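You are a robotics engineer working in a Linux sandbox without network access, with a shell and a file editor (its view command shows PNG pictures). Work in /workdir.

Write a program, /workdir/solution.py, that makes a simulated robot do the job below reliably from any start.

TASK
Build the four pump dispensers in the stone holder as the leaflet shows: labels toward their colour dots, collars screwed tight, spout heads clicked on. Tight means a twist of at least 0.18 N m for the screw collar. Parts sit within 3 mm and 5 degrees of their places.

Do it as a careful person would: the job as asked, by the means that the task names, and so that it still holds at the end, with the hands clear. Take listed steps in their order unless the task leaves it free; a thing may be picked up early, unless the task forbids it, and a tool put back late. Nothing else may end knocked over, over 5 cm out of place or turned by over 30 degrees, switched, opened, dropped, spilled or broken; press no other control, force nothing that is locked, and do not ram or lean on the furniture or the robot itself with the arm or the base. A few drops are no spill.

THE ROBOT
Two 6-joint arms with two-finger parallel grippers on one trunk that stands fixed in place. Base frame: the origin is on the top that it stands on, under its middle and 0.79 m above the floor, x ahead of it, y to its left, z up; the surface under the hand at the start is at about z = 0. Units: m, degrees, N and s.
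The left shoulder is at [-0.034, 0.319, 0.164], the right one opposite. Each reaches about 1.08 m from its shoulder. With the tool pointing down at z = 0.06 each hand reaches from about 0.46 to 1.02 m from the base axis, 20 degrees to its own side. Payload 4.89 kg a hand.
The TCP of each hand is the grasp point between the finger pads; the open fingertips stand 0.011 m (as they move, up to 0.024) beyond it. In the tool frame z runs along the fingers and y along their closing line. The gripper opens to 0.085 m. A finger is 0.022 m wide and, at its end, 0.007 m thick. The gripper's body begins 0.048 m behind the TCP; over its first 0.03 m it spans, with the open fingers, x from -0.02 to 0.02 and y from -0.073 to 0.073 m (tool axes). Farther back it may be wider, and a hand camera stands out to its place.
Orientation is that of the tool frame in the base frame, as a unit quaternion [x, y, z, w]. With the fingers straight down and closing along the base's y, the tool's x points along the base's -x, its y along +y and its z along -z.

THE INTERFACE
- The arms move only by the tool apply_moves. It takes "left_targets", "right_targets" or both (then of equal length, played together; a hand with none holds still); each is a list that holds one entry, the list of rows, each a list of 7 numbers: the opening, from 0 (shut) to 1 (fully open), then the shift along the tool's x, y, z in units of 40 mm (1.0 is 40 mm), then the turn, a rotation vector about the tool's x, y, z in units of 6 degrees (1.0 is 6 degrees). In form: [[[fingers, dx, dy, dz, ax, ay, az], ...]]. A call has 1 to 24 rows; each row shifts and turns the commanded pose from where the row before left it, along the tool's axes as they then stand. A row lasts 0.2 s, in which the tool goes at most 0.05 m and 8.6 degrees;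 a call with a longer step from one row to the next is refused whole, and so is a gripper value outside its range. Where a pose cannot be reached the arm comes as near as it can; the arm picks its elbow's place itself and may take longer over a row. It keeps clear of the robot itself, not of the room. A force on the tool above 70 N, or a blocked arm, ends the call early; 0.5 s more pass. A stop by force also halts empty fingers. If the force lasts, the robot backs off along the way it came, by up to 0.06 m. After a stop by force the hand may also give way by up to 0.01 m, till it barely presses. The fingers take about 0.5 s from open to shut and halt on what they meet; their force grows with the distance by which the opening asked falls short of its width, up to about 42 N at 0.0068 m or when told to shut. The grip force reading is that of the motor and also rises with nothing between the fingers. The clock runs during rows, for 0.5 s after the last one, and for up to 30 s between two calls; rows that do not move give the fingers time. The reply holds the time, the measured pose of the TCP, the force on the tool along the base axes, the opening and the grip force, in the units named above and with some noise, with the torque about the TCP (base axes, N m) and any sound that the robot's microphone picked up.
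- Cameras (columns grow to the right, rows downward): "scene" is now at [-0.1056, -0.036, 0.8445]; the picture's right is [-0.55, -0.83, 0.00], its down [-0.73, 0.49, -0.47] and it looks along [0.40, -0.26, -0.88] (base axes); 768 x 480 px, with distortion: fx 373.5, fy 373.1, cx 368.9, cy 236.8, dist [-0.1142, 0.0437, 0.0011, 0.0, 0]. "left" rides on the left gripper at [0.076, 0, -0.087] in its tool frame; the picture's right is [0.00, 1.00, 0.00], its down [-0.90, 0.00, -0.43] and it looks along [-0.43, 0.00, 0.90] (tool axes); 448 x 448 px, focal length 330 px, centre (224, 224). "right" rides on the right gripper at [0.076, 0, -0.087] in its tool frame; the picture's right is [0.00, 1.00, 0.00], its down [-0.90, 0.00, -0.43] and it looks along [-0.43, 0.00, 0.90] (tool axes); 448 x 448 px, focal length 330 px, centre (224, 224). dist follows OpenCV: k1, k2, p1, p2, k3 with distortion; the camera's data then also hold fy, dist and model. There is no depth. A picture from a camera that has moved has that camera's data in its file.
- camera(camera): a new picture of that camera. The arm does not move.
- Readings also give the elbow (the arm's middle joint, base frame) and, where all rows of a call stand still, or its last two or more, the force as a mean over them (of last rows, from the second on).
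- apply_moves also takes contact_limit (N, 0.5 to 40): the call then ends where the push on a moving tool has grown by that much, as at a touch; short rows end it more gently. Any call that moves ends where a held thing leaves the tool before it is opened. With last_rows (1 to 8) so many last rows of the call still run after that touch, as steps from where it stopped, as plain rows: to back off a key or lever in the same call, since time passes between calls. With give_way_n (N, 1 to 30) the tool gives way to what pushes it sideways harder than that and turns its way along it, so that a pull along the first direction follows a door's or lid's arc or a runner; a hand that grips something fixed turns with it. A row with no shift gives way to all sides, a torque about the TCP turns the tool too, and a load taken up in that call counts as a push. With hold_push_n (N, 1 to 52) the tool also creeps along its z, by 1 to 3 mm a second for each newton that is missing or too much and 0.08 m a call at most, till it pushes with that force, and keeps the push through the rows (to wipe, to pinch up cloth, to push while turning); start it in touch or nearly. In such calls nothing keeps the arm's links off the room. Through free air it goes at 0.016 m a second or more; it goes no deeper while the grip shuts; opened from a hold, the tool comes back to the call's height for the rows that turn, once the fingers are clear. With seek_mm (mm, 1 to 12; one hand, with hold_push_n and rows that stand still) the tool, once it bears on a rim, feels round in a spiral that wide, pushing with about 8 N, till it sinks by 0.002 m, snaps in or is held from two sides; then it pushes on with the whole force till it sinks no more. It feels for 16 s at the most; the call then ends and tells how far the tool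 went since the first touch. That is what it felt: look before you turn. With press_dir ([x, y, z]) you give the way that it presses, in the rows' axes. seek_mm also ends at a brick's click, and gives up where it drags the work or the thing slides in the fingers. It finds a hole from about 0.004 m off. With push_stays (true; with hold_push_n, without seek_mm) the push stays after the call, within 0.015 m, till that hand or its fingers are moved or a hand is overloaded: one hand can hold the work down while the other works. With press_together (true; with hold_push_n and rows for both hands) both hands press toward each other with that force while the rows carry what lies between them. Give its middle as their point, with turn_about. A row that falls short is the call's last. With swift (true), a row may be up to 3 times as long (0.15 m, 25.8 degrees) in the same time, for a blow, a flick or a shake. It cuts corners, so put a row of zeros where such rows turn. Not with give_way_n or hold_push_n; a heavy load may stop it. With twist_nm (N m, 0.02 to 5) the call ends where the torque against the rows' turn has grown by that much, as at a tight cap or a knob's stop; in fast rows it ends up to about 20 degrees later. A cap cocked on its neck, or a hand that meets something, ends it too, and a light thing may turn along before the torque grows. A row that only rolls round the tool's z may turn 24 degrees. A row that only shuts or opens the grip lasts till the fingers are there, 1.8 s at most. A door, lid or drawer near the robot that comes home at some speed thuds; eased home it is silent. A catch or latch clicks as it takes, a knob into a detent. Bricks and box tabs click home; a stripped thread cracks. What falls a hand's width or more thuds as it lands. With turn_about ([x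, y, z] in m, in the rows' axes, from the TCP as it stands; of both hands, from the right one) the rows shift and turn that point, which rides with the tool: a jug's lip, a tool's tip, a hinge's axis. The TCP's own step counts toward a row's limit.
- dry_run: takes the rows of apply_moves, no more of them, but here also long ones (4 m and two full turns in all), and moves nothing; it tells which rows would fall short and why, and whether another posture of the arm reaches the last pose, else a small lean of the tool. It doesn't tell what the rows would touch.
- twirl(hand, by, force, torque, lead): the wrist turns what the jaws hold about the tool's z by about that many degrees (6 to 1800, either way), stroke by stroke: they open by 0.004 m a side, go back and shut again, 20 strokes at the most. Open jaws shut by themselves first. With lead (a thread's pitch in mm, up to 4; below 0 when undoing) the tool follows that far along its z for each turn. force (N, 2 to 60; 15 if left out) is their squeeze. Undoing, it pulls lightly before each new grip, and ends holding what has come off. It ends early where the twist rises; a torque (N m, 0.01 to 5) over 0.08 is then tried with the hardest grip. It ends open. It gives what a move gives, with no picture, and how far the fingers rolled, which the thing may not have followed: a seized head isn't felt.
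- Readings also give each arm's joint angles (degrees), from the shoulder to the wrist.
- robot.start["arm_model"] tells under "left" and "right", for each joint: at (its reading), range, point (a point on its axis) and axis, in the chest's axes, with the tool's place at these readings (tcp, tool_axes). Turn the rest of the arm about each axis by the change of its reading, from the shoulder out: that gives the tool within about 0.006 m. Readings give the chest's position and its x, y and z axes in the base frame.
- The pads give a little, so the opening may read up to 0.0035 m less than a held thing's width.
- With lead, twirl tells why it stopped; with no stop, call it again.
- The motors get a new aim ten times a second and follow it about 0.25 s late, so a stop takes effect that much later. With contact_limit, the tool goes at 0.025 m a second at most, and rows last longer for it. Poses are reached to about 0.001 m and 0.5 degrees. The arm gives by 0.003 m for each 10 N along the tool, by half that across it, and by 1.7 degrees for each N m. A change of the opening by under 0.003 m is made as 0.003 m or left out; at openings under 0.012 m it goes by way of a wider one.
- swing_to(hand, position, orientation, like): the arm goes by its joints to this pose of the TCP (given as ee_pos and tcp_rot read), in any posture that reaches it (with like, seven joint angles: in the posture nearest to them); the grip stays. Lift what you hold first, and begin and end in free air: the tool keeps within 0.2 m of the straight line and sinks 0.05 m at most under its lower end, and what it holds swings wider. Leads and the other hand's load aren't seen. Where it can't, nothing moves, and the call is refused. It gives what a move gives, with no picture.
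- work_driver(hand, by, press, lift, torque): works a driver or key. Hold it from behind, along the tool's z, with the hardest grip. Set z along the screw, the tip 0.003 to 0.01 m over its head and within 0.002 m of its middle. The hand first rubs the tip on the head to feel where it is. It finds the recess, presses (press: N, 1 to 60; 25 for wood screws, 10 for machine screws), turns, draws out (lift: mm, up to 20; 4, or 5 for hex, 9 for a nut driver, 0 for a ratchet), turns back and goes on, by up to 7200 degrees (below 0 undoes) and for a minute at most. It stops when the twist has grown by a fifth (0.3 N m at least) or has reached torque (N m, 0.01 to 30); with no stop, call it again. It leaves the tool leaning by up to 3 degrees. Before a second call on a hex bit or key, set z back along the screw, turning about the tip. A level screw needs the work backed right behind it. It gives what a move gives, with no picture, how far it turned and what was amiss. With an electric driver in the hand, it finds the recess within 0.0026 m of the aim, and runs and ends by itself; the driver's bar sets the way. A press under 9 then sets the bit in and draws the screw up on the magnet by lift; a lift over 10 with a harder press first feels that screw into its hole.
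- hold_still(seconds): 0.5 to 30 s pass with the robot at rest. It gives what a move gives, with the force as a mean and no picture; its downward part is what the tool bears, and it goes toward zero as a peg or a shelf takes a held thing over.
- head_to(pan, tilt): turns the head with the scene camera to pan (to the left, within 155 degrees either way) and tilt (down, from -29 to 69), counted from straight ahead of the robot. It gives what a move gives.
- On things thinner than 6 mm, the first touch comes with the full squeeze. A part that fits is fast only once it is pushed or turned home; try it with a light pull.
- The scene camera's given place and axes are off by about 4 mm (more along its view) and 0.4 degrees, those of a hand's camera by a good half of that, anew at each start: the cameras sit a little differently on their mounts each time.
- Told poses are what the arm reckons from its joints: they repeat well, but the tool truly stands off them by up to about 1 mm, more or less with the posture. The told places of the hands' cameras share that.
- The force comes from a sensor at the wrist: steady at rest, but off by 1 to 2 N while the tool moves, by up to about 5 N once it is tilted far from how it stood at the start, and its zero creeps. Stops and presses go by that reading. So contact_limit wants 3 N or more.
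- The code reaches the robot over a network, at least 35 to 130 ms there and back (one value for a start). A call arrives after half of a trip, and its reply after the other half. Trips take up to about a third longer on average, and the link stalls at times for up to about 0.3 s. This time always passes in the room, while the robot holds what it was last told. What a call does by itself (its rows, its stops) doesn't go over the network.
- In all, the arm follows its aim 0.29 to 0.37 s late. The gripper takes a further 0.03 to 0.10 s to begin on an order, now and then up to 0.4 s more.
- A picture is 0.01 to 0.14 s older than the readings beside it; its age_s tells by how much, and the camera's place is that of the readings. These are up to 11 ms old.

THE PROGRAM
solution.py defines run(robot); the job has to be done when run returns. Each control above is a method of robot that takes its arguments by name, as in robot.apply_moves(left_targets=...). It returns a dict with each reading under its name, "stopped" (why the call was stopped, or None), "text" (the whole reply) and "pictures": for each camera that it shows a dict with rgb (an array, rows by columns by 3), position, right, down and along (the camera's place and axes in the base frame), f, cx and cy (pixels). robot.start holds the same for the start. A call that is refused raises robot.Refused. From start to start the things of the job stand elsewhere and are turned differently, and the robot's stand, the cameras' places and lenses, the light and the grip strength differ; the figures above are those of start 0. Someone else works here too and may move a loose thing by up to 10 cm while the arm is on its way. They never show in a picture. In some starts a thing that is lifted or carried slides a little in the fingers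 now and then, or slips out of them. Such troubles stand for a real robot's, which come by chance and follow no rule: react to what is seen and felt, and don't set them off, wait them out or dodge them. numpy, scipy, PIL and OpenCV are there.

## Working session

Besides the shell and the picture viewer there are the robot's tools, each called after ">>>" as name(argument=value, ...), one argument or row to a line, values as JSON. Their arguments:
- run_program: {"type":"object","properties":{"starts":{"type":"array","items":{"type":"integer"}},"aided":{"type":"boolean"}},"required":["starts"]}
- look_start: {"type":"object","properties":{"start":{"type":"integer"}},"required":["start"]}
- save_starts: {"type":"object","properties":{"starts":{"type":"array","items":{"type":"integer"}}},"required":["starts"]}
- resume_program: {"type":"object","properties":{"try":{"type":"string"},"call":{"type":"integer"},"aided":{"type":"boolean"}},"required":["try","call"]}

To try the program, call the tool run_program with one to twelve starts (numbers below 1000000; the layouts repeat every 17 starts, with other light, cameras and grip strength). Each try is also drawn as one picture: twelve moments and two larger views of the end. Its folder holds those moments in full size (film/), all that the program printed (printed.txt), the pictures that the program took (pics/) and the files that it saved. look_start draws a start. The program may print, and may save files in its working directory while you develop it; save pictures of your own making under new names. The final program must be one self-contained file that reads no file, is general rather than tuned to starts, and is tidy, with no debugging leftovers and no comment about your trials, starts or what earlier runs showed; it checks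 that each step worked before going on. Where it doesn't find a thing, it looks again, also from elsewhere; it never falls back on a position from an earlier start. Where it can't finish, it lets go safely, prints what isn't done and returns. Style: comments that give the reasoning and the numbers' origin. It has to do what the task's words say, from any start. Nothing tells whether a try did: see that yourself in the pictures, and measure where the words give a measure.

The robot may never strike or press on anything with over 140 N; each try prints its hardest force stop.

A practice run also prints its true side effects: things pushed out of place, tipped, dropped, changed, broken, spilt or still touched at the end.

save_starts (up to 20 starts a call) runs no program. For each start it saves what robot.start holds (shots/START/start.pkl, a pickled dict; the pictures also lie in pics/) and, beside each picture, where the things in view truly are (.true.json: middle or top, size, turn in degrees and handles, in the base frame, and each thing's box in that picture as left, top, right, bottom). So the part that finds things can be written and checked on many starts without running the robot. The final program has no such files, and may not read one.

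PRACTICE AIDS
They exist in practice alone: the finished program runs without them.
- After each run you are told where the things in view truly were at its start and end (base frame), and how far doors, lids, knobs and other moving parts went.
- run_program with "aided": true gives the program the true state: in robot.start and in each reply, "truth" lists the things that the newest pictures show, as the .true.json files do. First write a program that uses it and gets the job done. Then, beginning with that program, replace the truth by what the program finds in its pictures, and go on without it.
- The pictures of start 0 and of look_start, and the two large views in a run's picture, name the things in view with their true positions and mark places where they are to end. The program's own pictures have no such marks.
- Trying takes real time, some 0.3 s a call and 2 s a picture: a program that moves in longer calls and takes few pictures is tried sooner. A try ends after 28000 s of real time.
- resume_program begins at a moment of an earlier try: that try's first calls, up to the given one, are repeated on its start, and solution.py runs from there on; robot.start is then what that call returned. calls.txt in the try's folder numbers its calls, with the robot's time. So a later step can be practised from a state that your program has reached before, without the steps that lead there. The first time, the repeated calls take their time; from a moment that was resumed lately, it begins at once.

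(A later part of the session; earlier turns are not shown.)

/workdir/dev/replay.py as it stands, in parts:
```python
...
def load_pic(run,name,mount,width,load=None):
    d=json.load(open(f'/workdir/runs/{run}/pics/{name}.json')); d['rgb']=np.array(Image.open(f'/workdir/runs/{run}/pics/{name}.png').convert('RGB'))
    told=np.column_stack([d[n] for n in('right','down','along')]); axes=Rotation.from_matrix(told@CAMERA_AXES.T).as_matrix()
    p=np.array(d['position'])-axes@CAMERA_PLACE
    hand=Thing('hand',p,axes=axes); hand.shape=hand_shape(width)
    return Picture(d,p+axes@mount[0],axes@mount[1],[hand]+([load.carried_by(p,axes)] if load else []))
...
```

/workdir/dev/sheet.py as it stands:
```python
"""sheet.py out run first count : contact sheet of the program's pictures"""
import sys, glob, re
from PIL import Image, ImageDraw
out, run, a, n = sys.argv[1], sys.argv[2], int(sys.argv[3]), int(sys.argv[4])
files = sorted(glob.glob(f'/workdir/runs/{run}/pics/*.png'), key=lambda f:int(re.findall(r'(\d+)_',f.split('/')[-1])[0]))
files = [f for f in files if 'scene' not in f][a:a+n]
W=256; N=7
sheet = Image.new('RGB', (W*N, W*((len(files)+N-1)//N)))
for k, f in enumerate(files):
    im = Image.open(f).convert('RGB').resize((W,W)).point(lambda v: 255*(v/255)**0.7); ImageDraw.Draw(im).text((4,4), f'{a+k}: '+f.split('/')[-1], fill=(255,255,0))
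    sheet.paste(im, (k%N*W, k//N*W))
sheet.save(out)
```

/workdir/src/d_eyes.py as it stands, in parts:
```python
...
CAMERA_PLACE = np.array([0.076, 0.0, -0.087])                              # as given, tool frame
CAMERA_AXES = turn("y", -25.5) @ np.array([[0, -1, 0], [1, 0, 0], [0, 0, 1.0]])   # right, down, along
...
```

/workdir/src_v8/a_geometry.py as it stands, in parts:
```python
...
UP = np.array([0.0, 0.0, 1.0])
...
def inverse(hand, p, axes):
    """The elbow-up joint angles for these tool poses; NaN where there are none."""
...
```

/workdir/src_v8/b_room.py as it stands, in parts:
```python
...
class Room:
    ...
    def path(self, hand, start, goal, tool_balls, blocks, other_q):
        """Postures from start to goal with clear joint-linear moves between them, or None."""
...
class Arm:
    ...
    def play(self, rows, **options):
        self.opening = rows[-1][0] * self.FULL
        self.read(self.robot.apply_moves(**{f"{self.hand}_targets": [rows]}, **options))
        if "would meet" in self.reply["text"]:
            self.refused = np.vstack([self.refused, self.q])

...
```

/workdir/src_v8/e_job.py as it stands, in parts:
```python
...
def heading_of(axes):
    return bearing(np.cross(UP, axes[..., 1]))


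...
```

>>> run_program(
  starts=[116,117,118,119,120,121,122,123],
)

```text
start 116: the program ran to its end; ended at 624 s after 269 calls; force stops 0; side effects: none; picture: runs/041_start116/film.png
truly, at the start (base frame, m): stone holder middle [0.248, -0.248, 0.016], turned 14.0 degrees; square bottle middle [0.422, -0.074, 0.053], turned -90.0 degrees; square bottle middle [0.345, 0.004, 0.053], turned -90.0 degrees; square bottle middle [0.422, 0.004, 0.053], turned -90.0 degrees; square bottle middle [0.345, -0.074, 0.053], turned -90.0 degrees; dip tube pump middle [0.211, -0.552, 0.06], turned -87.0 degrees; dip tube pump middle [0.409, -0.541, 0.06], turned -87.0 degrees; spout head middle [0.271, 0.02, 0.016], turned -22.0 degrees; spout head middle [0.265, -0.074, 0.016], turned -90.0 degrees; screw collar middle [0.375, -0.475, 0.015], turned -15.0 degrees; spout head middle [0.19, 0.076, 0.01], turned 146.0 degrees; screw collar middle [0.424, -0.475, 0.015], turned 176.0 degrees; spout head middle [0.208, -0.055, 0.016], turned -70.0 degrees; flip lid middle [0.535, -0.048, 0.179], turned to -0.0 degrees (shut 0.0, open 150.0); lotion bottle middle [0.535, -0.048, 0.087], turned -90.0 degrees; bottle cap middle [0.561, -0.174, 0.15], turned -87.0 degrees
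truly, at the end (base frame, m): stone holder middle [0.248, -0.248, 0.016], turned 14.0 degrees; square bottle middle [0.148, -0.272, 0.057], turned 13.0 degrees; square bottle middle [0.214, -0.257, 0.057], turned 14.0 degrees; square bottle middle [0.281, -0.24, 0.057], turned 15.0 degrees; square bottle middle [0.347, -0.223, 0.057], turned 14.0 degrees; dip tube pump middle [0.148, -0.271, 0.084], turned -163.0 degrees; dip tube pump middle [0.348, -0.223, 0.084], turned -164.0 degrees; dip tube pump middle [0.28, -0.24, 0.084], turned 177.0 degrees; dip tube pump middle [0.215, -0.257, 0.084], turned 147.0 degrees; screw collar middle [0.281, -0.24, 0.108], turned 155.0 degrees; spout head middle [0.271, 0.02, 0.016], turned -22.0 degrees; screw collar middle [0.214, -0.257, 0.108], turned -142.0 degrees; spout head middle [0.265, -0.074, 0.016], turned -90.0 degrees; screw collar middle [0.347, -0.223, 0.108], turned 148.0 degrees; spout head middle [0.19, 0.076, 0.01], turned 146.0 degrees; screw collar middle [0.358, -0.491, 0.015], turned 179.0 degrees
truly, parts that move: flip lid turns from 0 (shut) to 150 (open) degrees: -0 at the start, -0 to -0 on the way, -0 at the end; wipes lid turns from 0 (shut) to 172 (open) degrees: 163.2 at the start, 163.2 to 163.2 on the way, 163.2 at the end
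Trouble: a collar is not where it was.
Once more: the left arm finds no clear way.
Once more: the left arm finds no clear way.
Once more: the left arm finds no clear way.
Trouble: the left arm finds no clear way.
Trouble: the left arm finds no clear way.
Trouble: the left arm finds no clear way.
Giving up: the hand does not get clear: the left arm finds no clear way.
Not done: no collar in place 1; no head in place 1; no head in place 2; no head in place 3; no head in place 4; the collar in place 2 is not tight; the collar in place 3 is not tight; the collar in place 4 is not tight.

start 117: the program ran to its end; ended at 1181 s after 412 calls; force stops 0; side effects: none; picture: runs/041_start117/film.png
truly, at the start (base frame, m): stone holder middle [0.332, -0.159, 0.016], turned 7.0 degrees; square bottle middle [0.42, -0.021, 0.053], turned -90.0 degrees; square bottle middle [0.343, 0.057, 0.053], turned -90.0 degrees; square bottle middle [0.42, 0.057, 0.053], turned -90.0 degrees; square bottle middle [0.343, -0.021, 0.053], turned -90.0 degrees; dip tube pump middle [0.404, -0.493, 0.06], turned -90.0 degrees; screw collar middle [0.206, -0.435, 0.015], turned -90.0 degrees; spout head middle [0.313, 0.12, 0.01], turned 135.0 degrees; spout head middle [0.197, -0.303, 0.01], turned -66.0 degrees; screw collar middle [0.416, -0.585, 0.009], turned 178.0 degrees; spout head middle [0.187, 0.051, 0.016], turned -157.0 degrees; screw collar middle [0.404, -0.435, 0.015], turned -90.0 degrees; spout head middle [0.27, -0.018, 0.016], turned -120.0 degrees; flip lid middle [0.535, 0.002, 0.179], turned to -0.0 degrees (shut 0.0, open 150.0); bottle cap middle [0.561, -0.124, 0.15], turned -87.0 degrees; bottle cap middle [0.559, -0.243, 0.185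], turned -88.0 degrees
truly, at the end (base frame, m): stone holder middle [0.332, -0.159, 0.016], turned 7.0 degrees; square bottle middle [0.231, -0.171, 0.057], turned 8.0 degrees; square bottle middle [0.299, -0.163, 0.057], turned 6.0 degrees; square bottle middle [0.366, -0.155, 0.057], turned 7.0 degrees; square bottle middle [0.434, -0.147, 0.057], turned 5.0 degrees; dip tube pump middle [0.23, -0.171, 0.084], turned -12.0 degrees; dip tube pump middle [0.298, -0.163, 0.084], turned -4.0 degrees; screw collar middle [0.231, -0.171, 0.099], turned -113.0 degrees; spout head middle [0.434, -0.157, 0.133], turned 7.0 degrees; screw collar middle [0.299, -0.163, 0.099], turned -73.0 degrees; spout head middle [0.231, -0.181, 0.133], turned 7.0 degrees; screw collar middle [0.434, -0.147, 0.099], turned -117.0 degrees; spout head middle [0.299, -0.173, 0.133], turned 7.0 degrees; screw collar middle [0.366, -0.155, 0.099], turned -13.0 degrees; spout head middle [0.368, -0.165, 0.133], turned 7.0 degrees; spray bottle middle [0.6, 0.5, 0.135], turned -75.0 degrees
truly, parts that move: flip lid turns from 0 (shut) to 150 (open) degrees: -0 at the start, -0 to -0 on the way, -0 at the end
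Trouble: a collar is not where it was.
All four dispensers are built.

start 118: the program ran to its end; ended at 1181 s after 416 calls; force stops 0; side effects: none; picture: runs/041_start118/film.png
truly, at the start (base frame, m): stone holder middle [0.297, -0.242, 0.016], turned -17.0 degrees; square bottle middle [0.42, -0.021, 0.053], turned -90.0 degrees; square bottle middle [0.343, 0.057, 0.053], turned -90.0 degrees; square bottle middle [0.435, 0.065, 0.053], turned 111.0 degrees; square bottle middle [0.343, -0.021, 0.053], turned -90.0 degrees; dip tube pump middle [0.338, -0.493, 0.06], turned -90.0 degrees; dip tube pump middle [0.404, -0.493, 0.06], turned -90.0 degrees; spout head middle [0.239, 0.078, 0.016], turned -156.0 degrees; screw collar middle [0.281, -0.419, 0.015], turned 158.0 degrees; spout head middle [0.194, -0.105, 0.01], turned 21.0 degrees; spout head middle [0.18, 0.117, 0.01], turned -59.0 degrees; screw collar middle [0.382, -0.576, 0.009], turned 137.0 degrees; spout head middle [0.204, -0.03, 0.016], turned 131.0 degrees; flip lid middle [0.535, 0.002, 0.179], turned to -0.0 degrees (shut 0.0, open 150.0); bottle cap middle [0.561, -0.124, 0.15], turned -87.0 degrees; lotion bottle middle [0.535, 0.002, 0.087], turned -90.0 degrees
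truly, at the end (base frame, m): stone holder middle [0.297, -0.242, 0.016], turned -17.0 degrees; square bottle middle [0.201, -0.213, 0.057], turned -17.0 degrees; square bottle middle [0.265, -0.233, 0.057], turned -16.0 degrees; square bottle middle [0.33, -0.252, 0.057], turned -16.0 degrees; square bottle middle [0.395, -0.272, 0.057], turned -15.0 degrees; dip tube pump middle [0.2, -0.213, 0.084], turned -16.0 degrees; dip tube pump middle [0.264, -0.234, 0.084], turned -10.0 degrees; screw collar middle [0.201, -0.213, 0.099], turned -149.0 degrees; spout head middle [0.197, -0.222, 0.133], turned -16.0 degrees; screw collar middle [0.265, -0.233, 0.099], turned 137.0 degrees; spout head middle [0.392, -0.282, 0.133], turned -16.0 degrees; screw collar middle [0.395, -0.272, 0.099], turned -89.0 degrees; spout head middle [0.262, -0.244, 0.133], turned -15.0 degrees; screw collar middle [0.33, -0.252, 0.099], turned -179.0 degrees; spout head middle [0.327, -0.261, 0.133], turned -17.0 degrees; spray bottle middle [0.6, 0.5, 0.135], turned -75.0 degrees
truly, parts that move: flip lid turns from 0 (shut) to 150 (open) degrees: -0 at the start, -0 to -0 on the way, -0 at the end
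Trouble: a head is not where it was.
All four dispensers are built.

start 119: the program ran to its end; ended at 1221 s after 430 calls; force stops 0; side effects: none; picture: runs/041_start119/film.png
truly, at the start (base frame, m): stone holder middle [0.336, -0.215, 0.016], turned -12.0 degrees; square bottle middle [0.43, -0.005, 0.053], turned -88.0 degrees; square bottle middle [0.35, 0.07, 0.053], turned -88.0 degrees; square bottle middle [0.427, 0.073, 0.053], turned -88.0 degrees; square bottle middle [0.316, -0.009, 0.053], turned -108.0 degrees; dip tube pump middle [0.206, -0.493, 0.06], turned -90.0 degrees; dip tube pump middle [0.272, -0.493, 0.06], turned -90.0 degrees; dip tube pump middle [0.338, -0.493, 0.06], turned -90.0 degrees; dip tube pump middle [0.404, -0.493, 0.06], turned -90.0 degrees; screw collar middle [0.242, -0.429, 0.015], turned -5.0 degrees; spout head middle [0.291, 0.115, 0.01], turned -21.0 degrees; screw collar middle [0.142, -0.527, 0.009], turned -29.0 degrees; spout head middle [0.209, -0.102, 0.01], turned -140.0 degrees; screw collar middle [0.301, -0.449, 0.015], turned -78.0 degrees; spout head middle [0.197, 0.066, 0.016], turned 157.0 degrees; screw collar middle [0.404, -0.435, 0.015], turned -90.0 degrees
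truly, at the end (base frame, m): stone holder middle [0.336, -0.214, 0.016], turned -12.0 degrees; square bottle middle [0.236, -0.192, 0.057], turned -12.0 degrees; square bottle middle [0.304, -0.207, 0.057], turned -12.0 degrees; square bottle middle [0.37, -0.222, 0.057], turned -14.0 degrees; square bottle middle [0.437, -0.236, 0.057], turned -12.0 degrees; dip tube pump middle [0.236, -0.192, 0.084], turned -12.0 degrees; dip tube pump middle [0.304, -0.207, 0.084], turned -14.0 degrees; dip tube pump middle [0.436, -0.236, 0.084], turned -11.0 degrees; dip tube pump middle [0.37, -0.222, 0.084], turned -57.0 degrees; screw collar middle [0.37, -0.222, 0.099], turned -48.0 degrees; spout head middle [0.434, -0.246, 0.133], turned -12.0 degrees; screw collar middle [0.236, -0.192, 0.099], turned 33.0 degrees; spout head middle [0.234, -0.201, 0.133], turned -12.0 degrees; screw collar middle [0.304, -0.207, 0.099], turned -144.0 degrees; spout head middle [0.368, -0.232, 0.133], turned -12.0 degrees; screw collar middle [0.437, -0.236, 0.099], turned 11.0 degrees
All four dispensers are built.

start 120: the program ran to its end; ended at 1141 s after 399 calls; force stops 0; side effects: none; picture: runs/041_start120/film.png
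truly, at the start (base frame, m): stone holder middle [0.297, -0.257, 0.016], turned 177.0 degrees; square bottle middle [0.42, -0.021, 0.053], turned -90.0 degrees; square bottle middle [0.281, 0.054, 0.053], turned -43.0 degrees; square bottle middle [0.42, 0.057, 0.053], turned -90.0 degrees; square bottle middle [0.343, -0.021, 0.053], turned -90.0 degrees; dip tube pump middle [0.404, -0.493, 0.06], turned -90.0 degrees; spout head middle [0.185, 0.105, 0.01], turned -17.0 degrees; spout head middle [0.221, -0.159, 0.01], turned 101.0 degrees; screw collar middle [0.405, -0.583, 0.009], turned 162.0 degrees; spout head middle [0.2, 0.034, 0.016], turned -86.0 degrees; screw collar middle [0.404, -0.435, 0.015], turned -90.0 degrees; spout head middle [0.223, -0.109, 0.01], turned -43.0 degrees; flip lid middle [0.535, 0.002, 0.179], turned to -0.0 degrees (shut 0.0, open 150.0); bottle cap middle [0.561, -0.124, 0.15], turned -87.0 degrees; lotion bottle middle [0.535, 0.002, 0.087], turned -90.0 degrees; bottle cap middle [0.559, -0.243, 0.185], turned -88.0 degrees
truly, at the end (base frame, m): stone holder middle [0.298, -0.257, 0.016], turned 177.0 degrees; square bottle middle [0.399, -0.262, 0.057], turned 176.0 degrees; square bottle middle [0.332, -0.26, 0.057], turned 177.0 degrees; square bottle middle [0.264, -0.256, 0.057], turned 177.0 degrees; square bottle middle [0.196, -0.252, 0.057], turned 177.0 degrees; dip tube pump middle [0.197, -0.252, 0.084], turned -22.0 degrees; dip tube pump middle [0.264, -0.256, 0.084], turned -24.0 degrees; dip tube pump middle [0.332, -0.259, 0.084], turned -57.0 degrees; screw collar middle [0.196, -0.252, 0.099], turned -111.0 degrees; spout head middle [0.264, -0.246, 0.133], turned 177.0 degrees; screw collar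 middle [0.264, -0.256, 0.099], turned -170.0 degrees; spout head middle [0.197, -0.241, 0.133], turned 177.0 degrees; screw collar middle [0.399, -0.262, 0.099], turned -155.0 degrees; spout head middle [0.4, -0.251, 0.133], turned 177.0 degrees; screw collar middle [0.332, -0.26, 0.099], turned -36.0 degrees; spout head middle [0.333, -0.249, 0.133], turned 177.0 degrees
truly, parts that move: flip lid turns from 0 (shut) to 150 (open) degrees: -0 at the start, -0 to -0 on the way, -0 at the end
All four dispensers are built.

start 121: the program ran to its end; ended at 1178 s after 416 calls; force stops 0; side effects: none; picture: runs/041_start121/film.png
truly, at the start (base frame, m): stone holder middle [0.275, -0.221, 0.016], turned -175.0 degrees; square bottle middle [0.42, -0.021, 0.053], turned -90.0 degrees; square bottle middle [0.282, 0.123, 0.047], turned -180.0 degrees; square bottle middle [0.42, 0.057, 0.053], turned -90.0 degrees; square bottle middle [0.343, -0.021, 0.053], turned -90.0 degrees; dip tube pump middle [0.338, -0.493, 0.06], turned -90.0 degrees; dip tube pump middle [0.404, -0.493, 0.06], turned -90.0 degrees; screw collar middle [0.206, -0.435, 0.015], turned -90.0 degrees; spout head middle [0.2, 0.108, 0.01], turned -45.0 degrees; screw collar middle [0.289, -0.436, 0.015], turned -164.0 degrees; spout head middle [0.262, 0.004, 0.016], turned -88.0 degrees; spout head middle [0.177, 0.032, 0.016], turned -73.0 degrees; screw collar middle [0.404, -0.435, 0.015], turned -90.0 degrees; spout head middle [0.232, -0.106, 0.01], turned 61.0 degrees; flip lid middle [0.535, 0.002, 0.179], turned to -0.0 degrees (shut 0.0, open 150.0); bottle cap middle [0.561, -0.124, 0.15], turned -87.0 degrees
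truly, at the end (base frame, m): stone holder middle [0.275, -0.221, 0.016], turned -175.0 degrees; square bottle middle [0.376, -0.213, 0.057], turned -174.0 degrees; square bottle middle [0.309, -0.219, 0.057], turned -173.0 degrees; square bottle middle [0.241, -0.225, 0.057], turned -175.0 degrees; square bottle middle [0.173, -0.23, 0.057], turned -177.0 degrees; dip tube pump middle [0.172, -0.23, 0.084], turned -17.0 degrees; dip tube pump middle [0.241, -0.224, 0.084], turned -16.0 degrees; screw collar middle [0.173, -0.23, 0.099], turned 142.0 degrees; spout head middle [0.241, -0.213, 0.133], turned -175.0 degrees; screw collar middle [0.241, -0.225, 0.099], turned 150.0 degrees; spout head middle [0.376, -0.203, 0.133], turned -175.0 degrees; screw collar middle [0.376, -0.213, 0.099], turned -9.0 degrees; spout head middle [0.308, -0.209, 0.133], turned -175.0 degrees; screw collar middle [0.309, -0.219, 0.099], turned -15.0 degrees; spout head middle [0.171, -0.22, 0.133], turned -175.0 degrees; spray bottle middle [0.6, 0.5, 0.135], turned -75.0 degrees
truly, parts that move: flip lid turns from 0 (shut) to 150 (open) degrees: -0 at the start, -0 to -0 on the way, -0 at the end
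Trouble: a collar is not where it was.
All four dispensers are built.

start 122: the program ran to its end; ended at 1091 s after 400 calls; force stops 0; side effects: none; picture: runs/041_start122/film.png
truly, at the start (base frame, m): stone holder middle [0.29, -0.13, 0.016], turned -90.0 degrees; square bottle middle [0.411, 0.082, 0.053], turned -89.0 degrees; square bottle middle [0.332, 0.158, 0.053], turned -89.0 degrees; square bottle middle [0.409, 0.16, 0.053], turned -89.0 degrees; square bottle middle [0.334, 0.08, 0.053], turned -89.0 degrees; dip tube pump middle [0.338, -0.393, 0.06], turned -90.0 degrees; dip tube pump middle [0.404, -0.393, 0.06], turned -90.0 degrees; spout head middle [0.254, 0.187, 0.016], turned -142.0 degrees; screw collar middle [0.159, -0.284, 0.009], turned -88.0 degrees; spout head middle [0.228, 0.054, 0.016], turned 116.0 degrees; screw collar middle [0.365, -0.473, 0.009], turned -104.0 degrees; spout head middle [0.174, 0.192, 0.016], turned -149.0 degrees; screw collar middle [0.435, -0.476, 0.009], turned 96.0 degrees; spout head middle [0.202, -0.14, 0.01], turned 119.0 degrees; bottle cap middle [0.559, -0.143, 0.185], turned -88.0 degrees; bottle cap middle [0.561, -0.024, 0.15], turned -87.0 degrees
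truly, at the end (base frame, m): stone holder middle [0.29, -0.13, 0.016], turned -90.0 degrees; square bottle middle [0.291, -0.028, 0.057], turned -89.0 degrees; square bottle middle [0.29, -0.096, 0.057], turned -90.0 degrees; square bottle middle [0.289, -0.164, 0.057], turned -89.0 degrees; square bottle middle [0.29, -0.232, 0.057], turned -90.0 degrees; dip tube pump middle [0.29, -0.164, 0.084], turned 22.0 degrees; screw collar middle [0.29, -0.232, 0.099], turned 139.0 degrees; spout head middle [0.28, -0.028, 0.133], turned -90.0 degrees; screw collar middle [0.289, -0.164, 0.099], turned -87.0 degrees; spout head middle [0.28, -0.096, 0.133], turned -90.0 degrees; screw collar middle [0.291, -0.028, 0.099], turned -36.0 degrees; spout head middle [0.28, -0.232, 0.132], turned -90.0 degrees; screw collar middle [0.29, -0.096, 0.099], turned 163.0 degrees; spout head middle [0.281, -0.164, 0.133], turned -90.0 degrees; flip lid middle [0.535, 0.102, 0.179], turned to -0.0 degrees (shut 0.0, open 150.0); nail brush middle [0.4, 0.27, 0.017], turned -20.0 degrees
truly, parts that move: flip lid turns from 0 (shut) to 150 (open) degrees: -0 at the start, -0 to -0 on the way, -0 at the end
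All four dispensers are built.

start 123: the program ran to its end; ended at 1427 s after 525 calls; force stops 0; side effects: none; picture: runs/041_start123/film.png
truly, at the start (base frame, m): stone holder middle [0.327, -0.336, 0.016], turned 110.0 degrees; square bottle middle [0.42, -0.121, 0.053], turned -90.0 degrees; square bottle middle [0.343, -0.043, 0.053], turned -90.0 degrees; square bottle middle [0.42, -0.043, 0.053], turned -90.0 degrees; square bottle middle [0.324, -0.127, 0.053], turned 54.0 degrees; dip tube pump middle [0.206, -0.593, 0.06], turned -90.0 degrees; screw collar middle [0.225, -0.654, 0.009], turned -74.0 degrees; spout head middle [0.167, 0.014, 0.01], turned -26.0 degrees; spout head middle [0.258, -0.096, 0.016], turned -109.0 degrees; spout head middle [0.318, 0.013, 0.01], turned 85.0 degrees; screw collar middle [0.343, -0.66, 0.009], turned 167.0 degrees; spout head middle [0.201, -0.121, 0.016], turned -90.0 degrees; flip lid middle [0.535, -0.098, 0.179], turned to -0.0 degrees (shut 0.0, open 150.0); lotion bottle middle [0.535, -0.098, 0.087], turned -90.0 degrees; wipes lid middle [0.139, -0.871, 0.055], turned to 163.2 degrees (shut 0.0, open 172.0); bottle cap middle [0.561, -0.224, 0.15], turned -87.0 degrees
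truly, at the end (base frame, m): stone holder middle [0.327, -0.336, 0.016], turned 110.0 degrees; square bottle middle [0.363, -0.432, 0.057], turned 110.0 degrees; square bottle middle [0.338, -0.368, 0.057], turned 109.0 degrees; square bottle middle [0.315, -0.305, 0.057], turned 111.0 degrees; square bottle middle [0.292, -0.241, 0.057], turned 110.0 degrees; dip tube pump middle [0.316, -0.306, 0.084], turned -29.0 degrees; dip tube pump middle [0.338, -0.367, 0.084], turned -54.0 degrees; dip tube pump middle [0.292, -0.241, 0.084], turned -33.0 degrees; screw collar middle [0.292, -0.241, 0.099], turned 4.0 degrees; spout head middle [0.348, -0.364, 0.133], turned 110.0 degrees; screw collar middle [0.315, -0.305, 0.099], turned -140.0 degrees; spout head middle [0.302, -0.238, 0.133], turned 110.0 degrees; screw collar middle [0.338, -0.368, 0.099], turned -54.0 degrees; spout head middle [0.372, -0.429, 0.133], turned 109.0 degrees; screw collar middle [0.363, -0.432, 0.099], turned 180.0 degrees; spout head middle [0.325, -0.302, 0.133], turned 110.0 degrees
truly, parts that move: flip lid turns from 0 (shut) to 150 (open) degrees: -0 at the start, -0 to -0 on the way, -0 at the end; wipes lid turns from 0 (shut) to 172 (open) degrees: 163.2 at the start, 163.2 to 163.2 on the way, 163.2 at the end; spray bottle trigger turns from 0 (shut) to 20 (open) degrees: -0 at the start, -0 to -0 on the way, -0 at the end
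Once more: a head does not go in.
Once more: a head does not go in.
Trouble: a head slipped out of the fingers.
All four dispensers are built.
```

```bash
cd /workdir; n=$(ls runs/041_start116/pics/*.png | grep -v scene | wc -l); echo $n; python3 dev/sheet.py tmp/s.png 041_start116 $((n-14)) 14; tail -32 runs/041_start116/calls.txt | tr '\n' ';' | sed 's/apply_moves/m/g; s/ s / /g'; for f in $(ls runs/041_start116/pics/*.json | sort -t/ -k4 -n | tail -4); do echo $f; cat $f; echo; done;  n=$(ls runs/041_start123/pics/*.png | grep -v scene | wc -l); python3 dev/sheet.py tmp/s2.png 041_start123 $((n-49)) 49
```

```text
72
238 549.3 m;239 550.4 m;240 550.5 camera;241 552.7 m;242 554.2 m;243 554.3 camera;244 564.3 m;245 564.4 camera;246 567.1 m;247 567.3 camera;248 579.0 m;249 579.1 camera;250 584.2 m;251 585.3 m;252 585.4 camera;253 587.4 m;254 589.1 m;255 590.7 m;256 590.9 camera;257 593.5 m;258 595.8 m;259 598.2 m;260 600.8 m;261 603.5 m;262 604.8 m;263 606.1 m;264 612.2 m;265 613.3 m;266 615.4 m;267 621.0 m;268 622.5 m;269 623.6 m;runs/041_start116/pics/284_left.json
{"position": [0.2772, -0.4125, 0.2025], "right": [0.7037, 0.7105, 0.0001], "down": [0.5297, -0.5249, 0.6661], "along": [0.4734, -0.4688, -0.7458], "f": 329.8, "cx": 224.0, "cy": 224.0, "age_s": 0.027}
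runs/041_start116/pics/287_left.json
{"position": [0.3542, -0.5343, 0.2608], "right": [-0.9981, 0.0603, 0.0058], "down": [0.0603, 0.9808, 0.1854], "along": [0.0054, 0.1855, -0.9826], "f": 329.8, "cx": 224.0, "cy": 224.0, "age_s": 0.026}
runs/041_start116/pics/290_left.json
{"position": [0.3529, -0.5349, 0.1704], "right": [-0.9981, 0.0606, -0.0001], "down": [0.0596, 0.9816, 0.1812], "along": [0.0111, 0.1809, -0.9835], "f": 329.8, "cx": 224.0, "cy": 224.0, "age_s": 0.045}
runs/041_start116/pics/294_left.json
{"position": [0.3528, -0.5353, 0.1384], "right": [-0.9984, 0.0558, -0.0049], "down": [0.0539, 0.9809, 0.1867], "along": [0.0152, 0.186, -0.9824], "f": 329.8, "cx": 224.0, "cy": 224.0, "age_s": 0.032}
```

View /workdir/tmp/s.png

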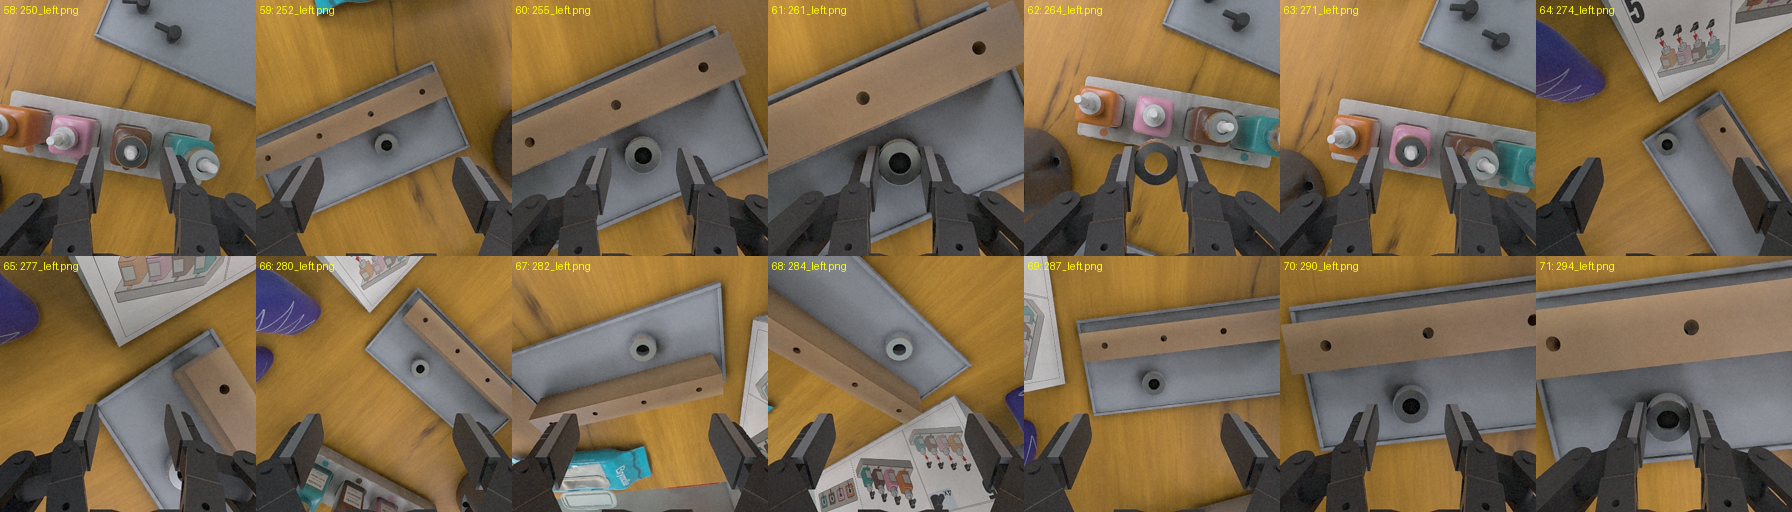

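View /workdir/tmp/s2.png

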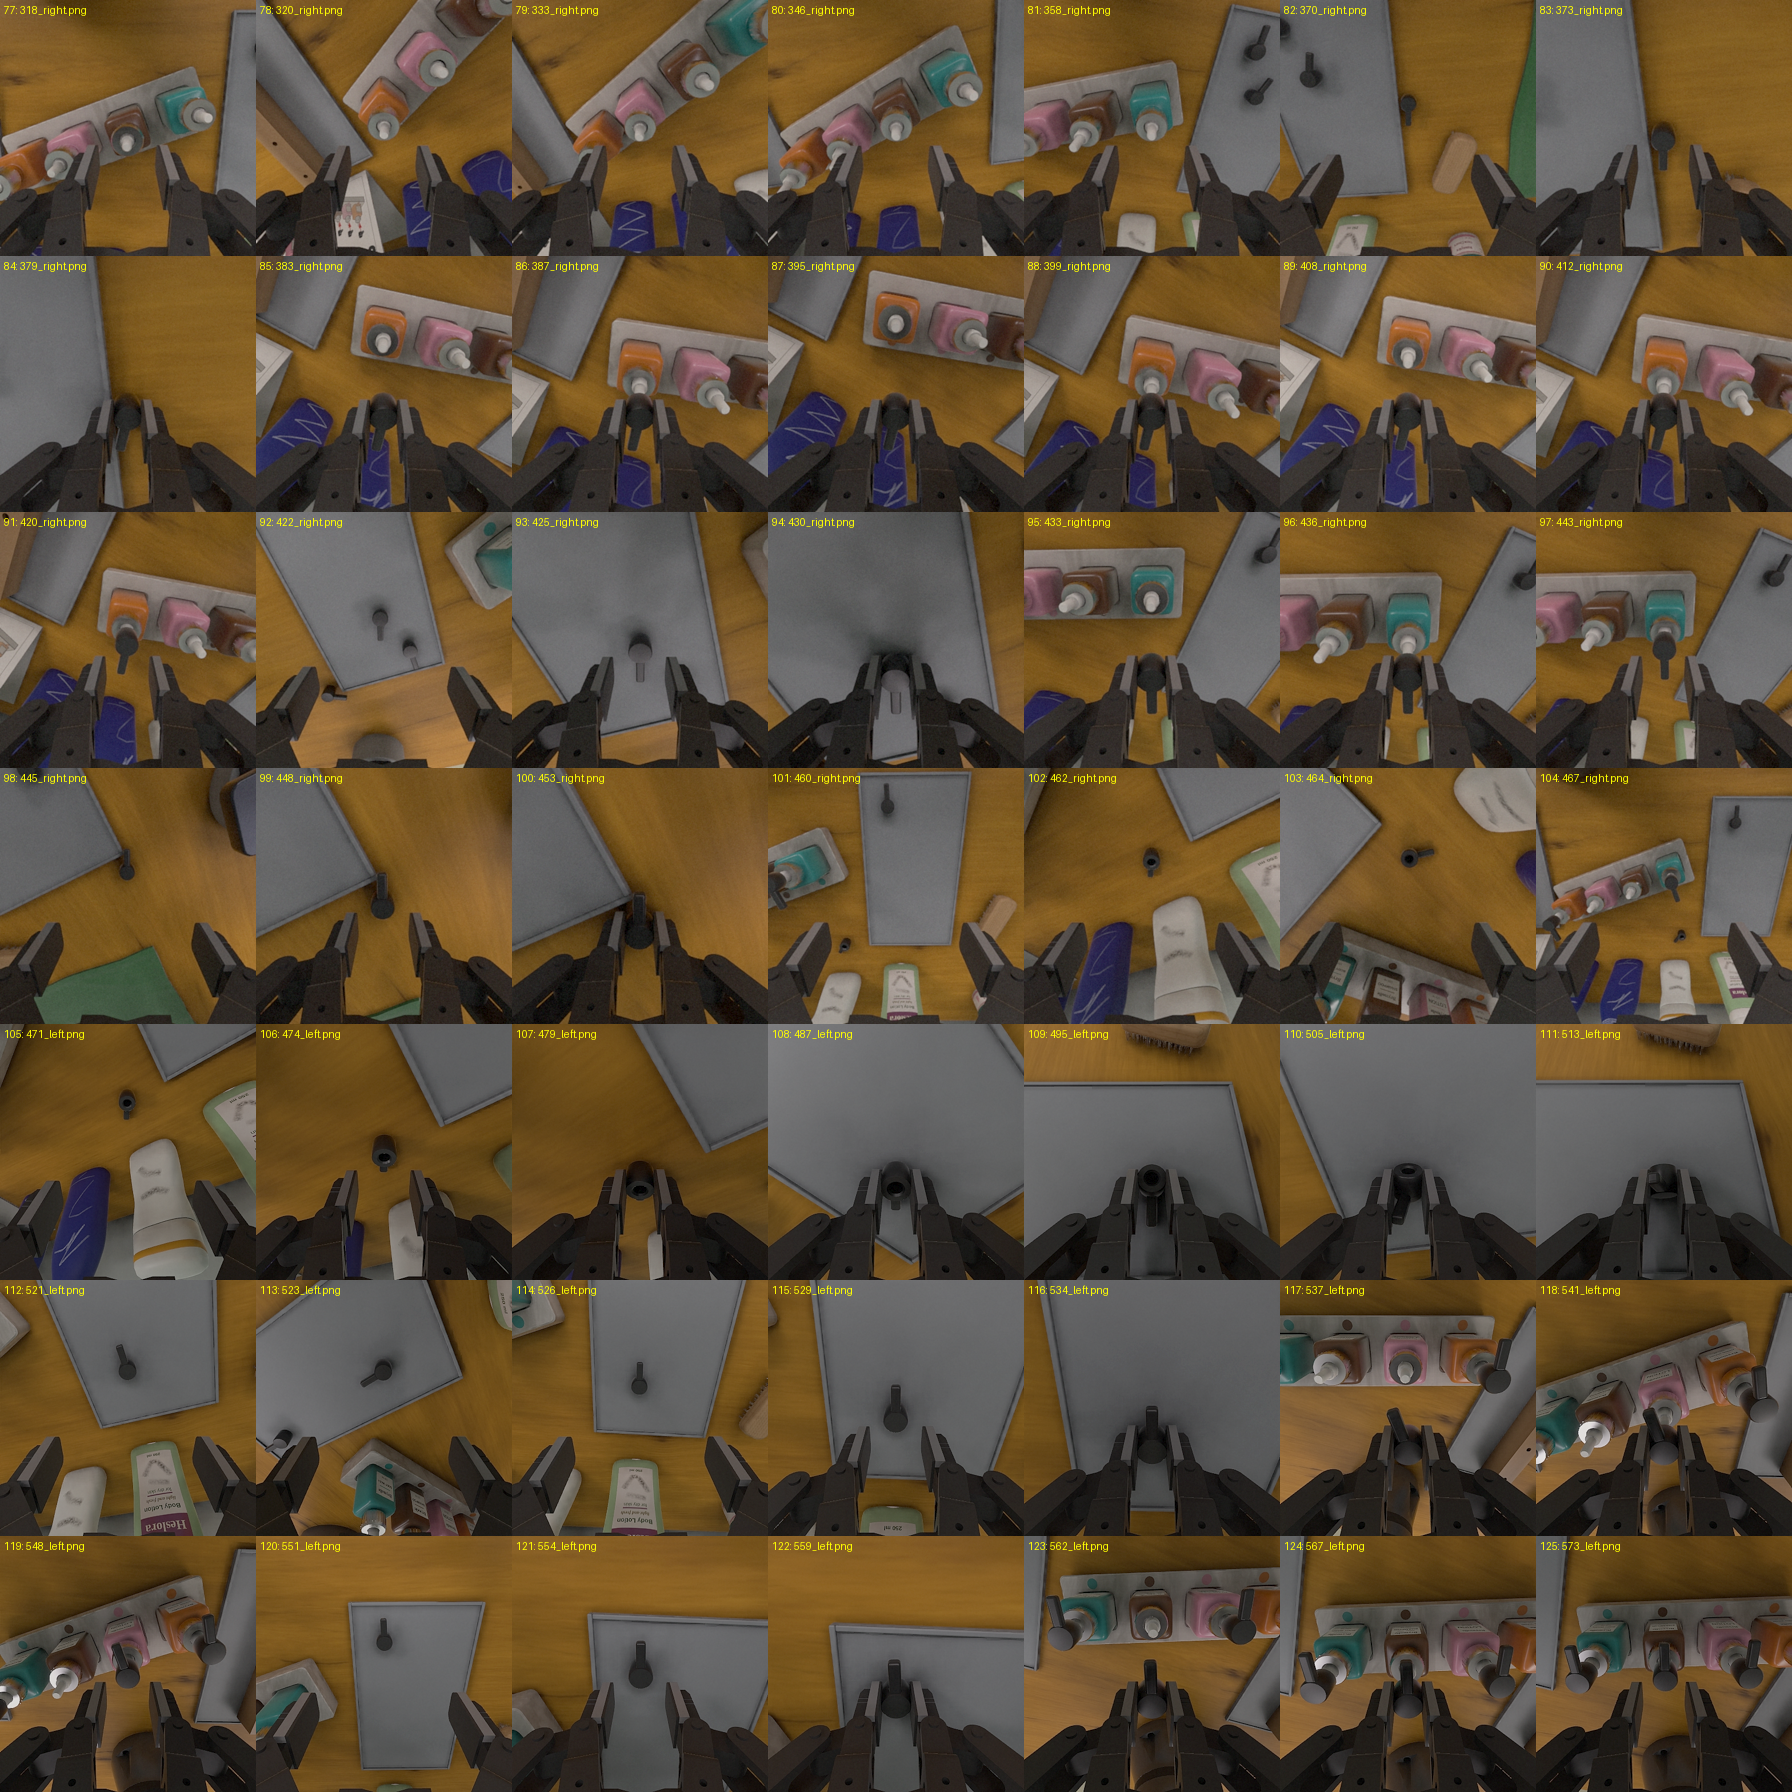

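```bash
cd /workdir; cat > /tmp/t.py <<'EOF'
import sys; sys.path.insert(0,'/workdir/dev')
from replay import *
for n in (287,290,294):
    p=load_pic('041_start116',f'{n}_left',(CAMERA_PLACE,CAMERA_AXES),0.03); t=p.hand[0]
    print(n,t.p*1e3,heading_of(t.axes),inverse('left',t.p,t.axes))
for r in (0.05,0.1,0.115,0.122,0.125,0.13): print(r,inverse('left',t.p+r*UP,t.axes))
EOF
OMP_NUM_THREADS=1 python3 /tmp/t.py
```

```text
287 [ 356.7 -483.1  157.3] -93.45589110388195 [ 61.6  69.7  11.9  94.   82.  149.1]
290 [ 356.  -484.2   66.6] -93.47512348061494 [ 61.8  68.6  27.3 108.9  82.2 149.2]
294 [ 356.2 -484.1   34.9] -93.19865136355135 [ 61.9  70.   29.3 112.   82.6 149.5]
0.05 [ 61.9  68.3  25.2 106.3  82.6 149.5]
0.1 [ 61.9  68.4  17.8  99.   82.6 149.5]
0.115 [ 61.9  69.   14.3  96.1  82.6 149.5]
0.122 [ 61.9  69.6  12.1  94.5  82.6 149.5]
0.125 [ 61.9  69.9  11.1  93.8  82.6 149.5]
0.13 [ 61.9  70.5   9.   92.4  82.6 149.5]
```

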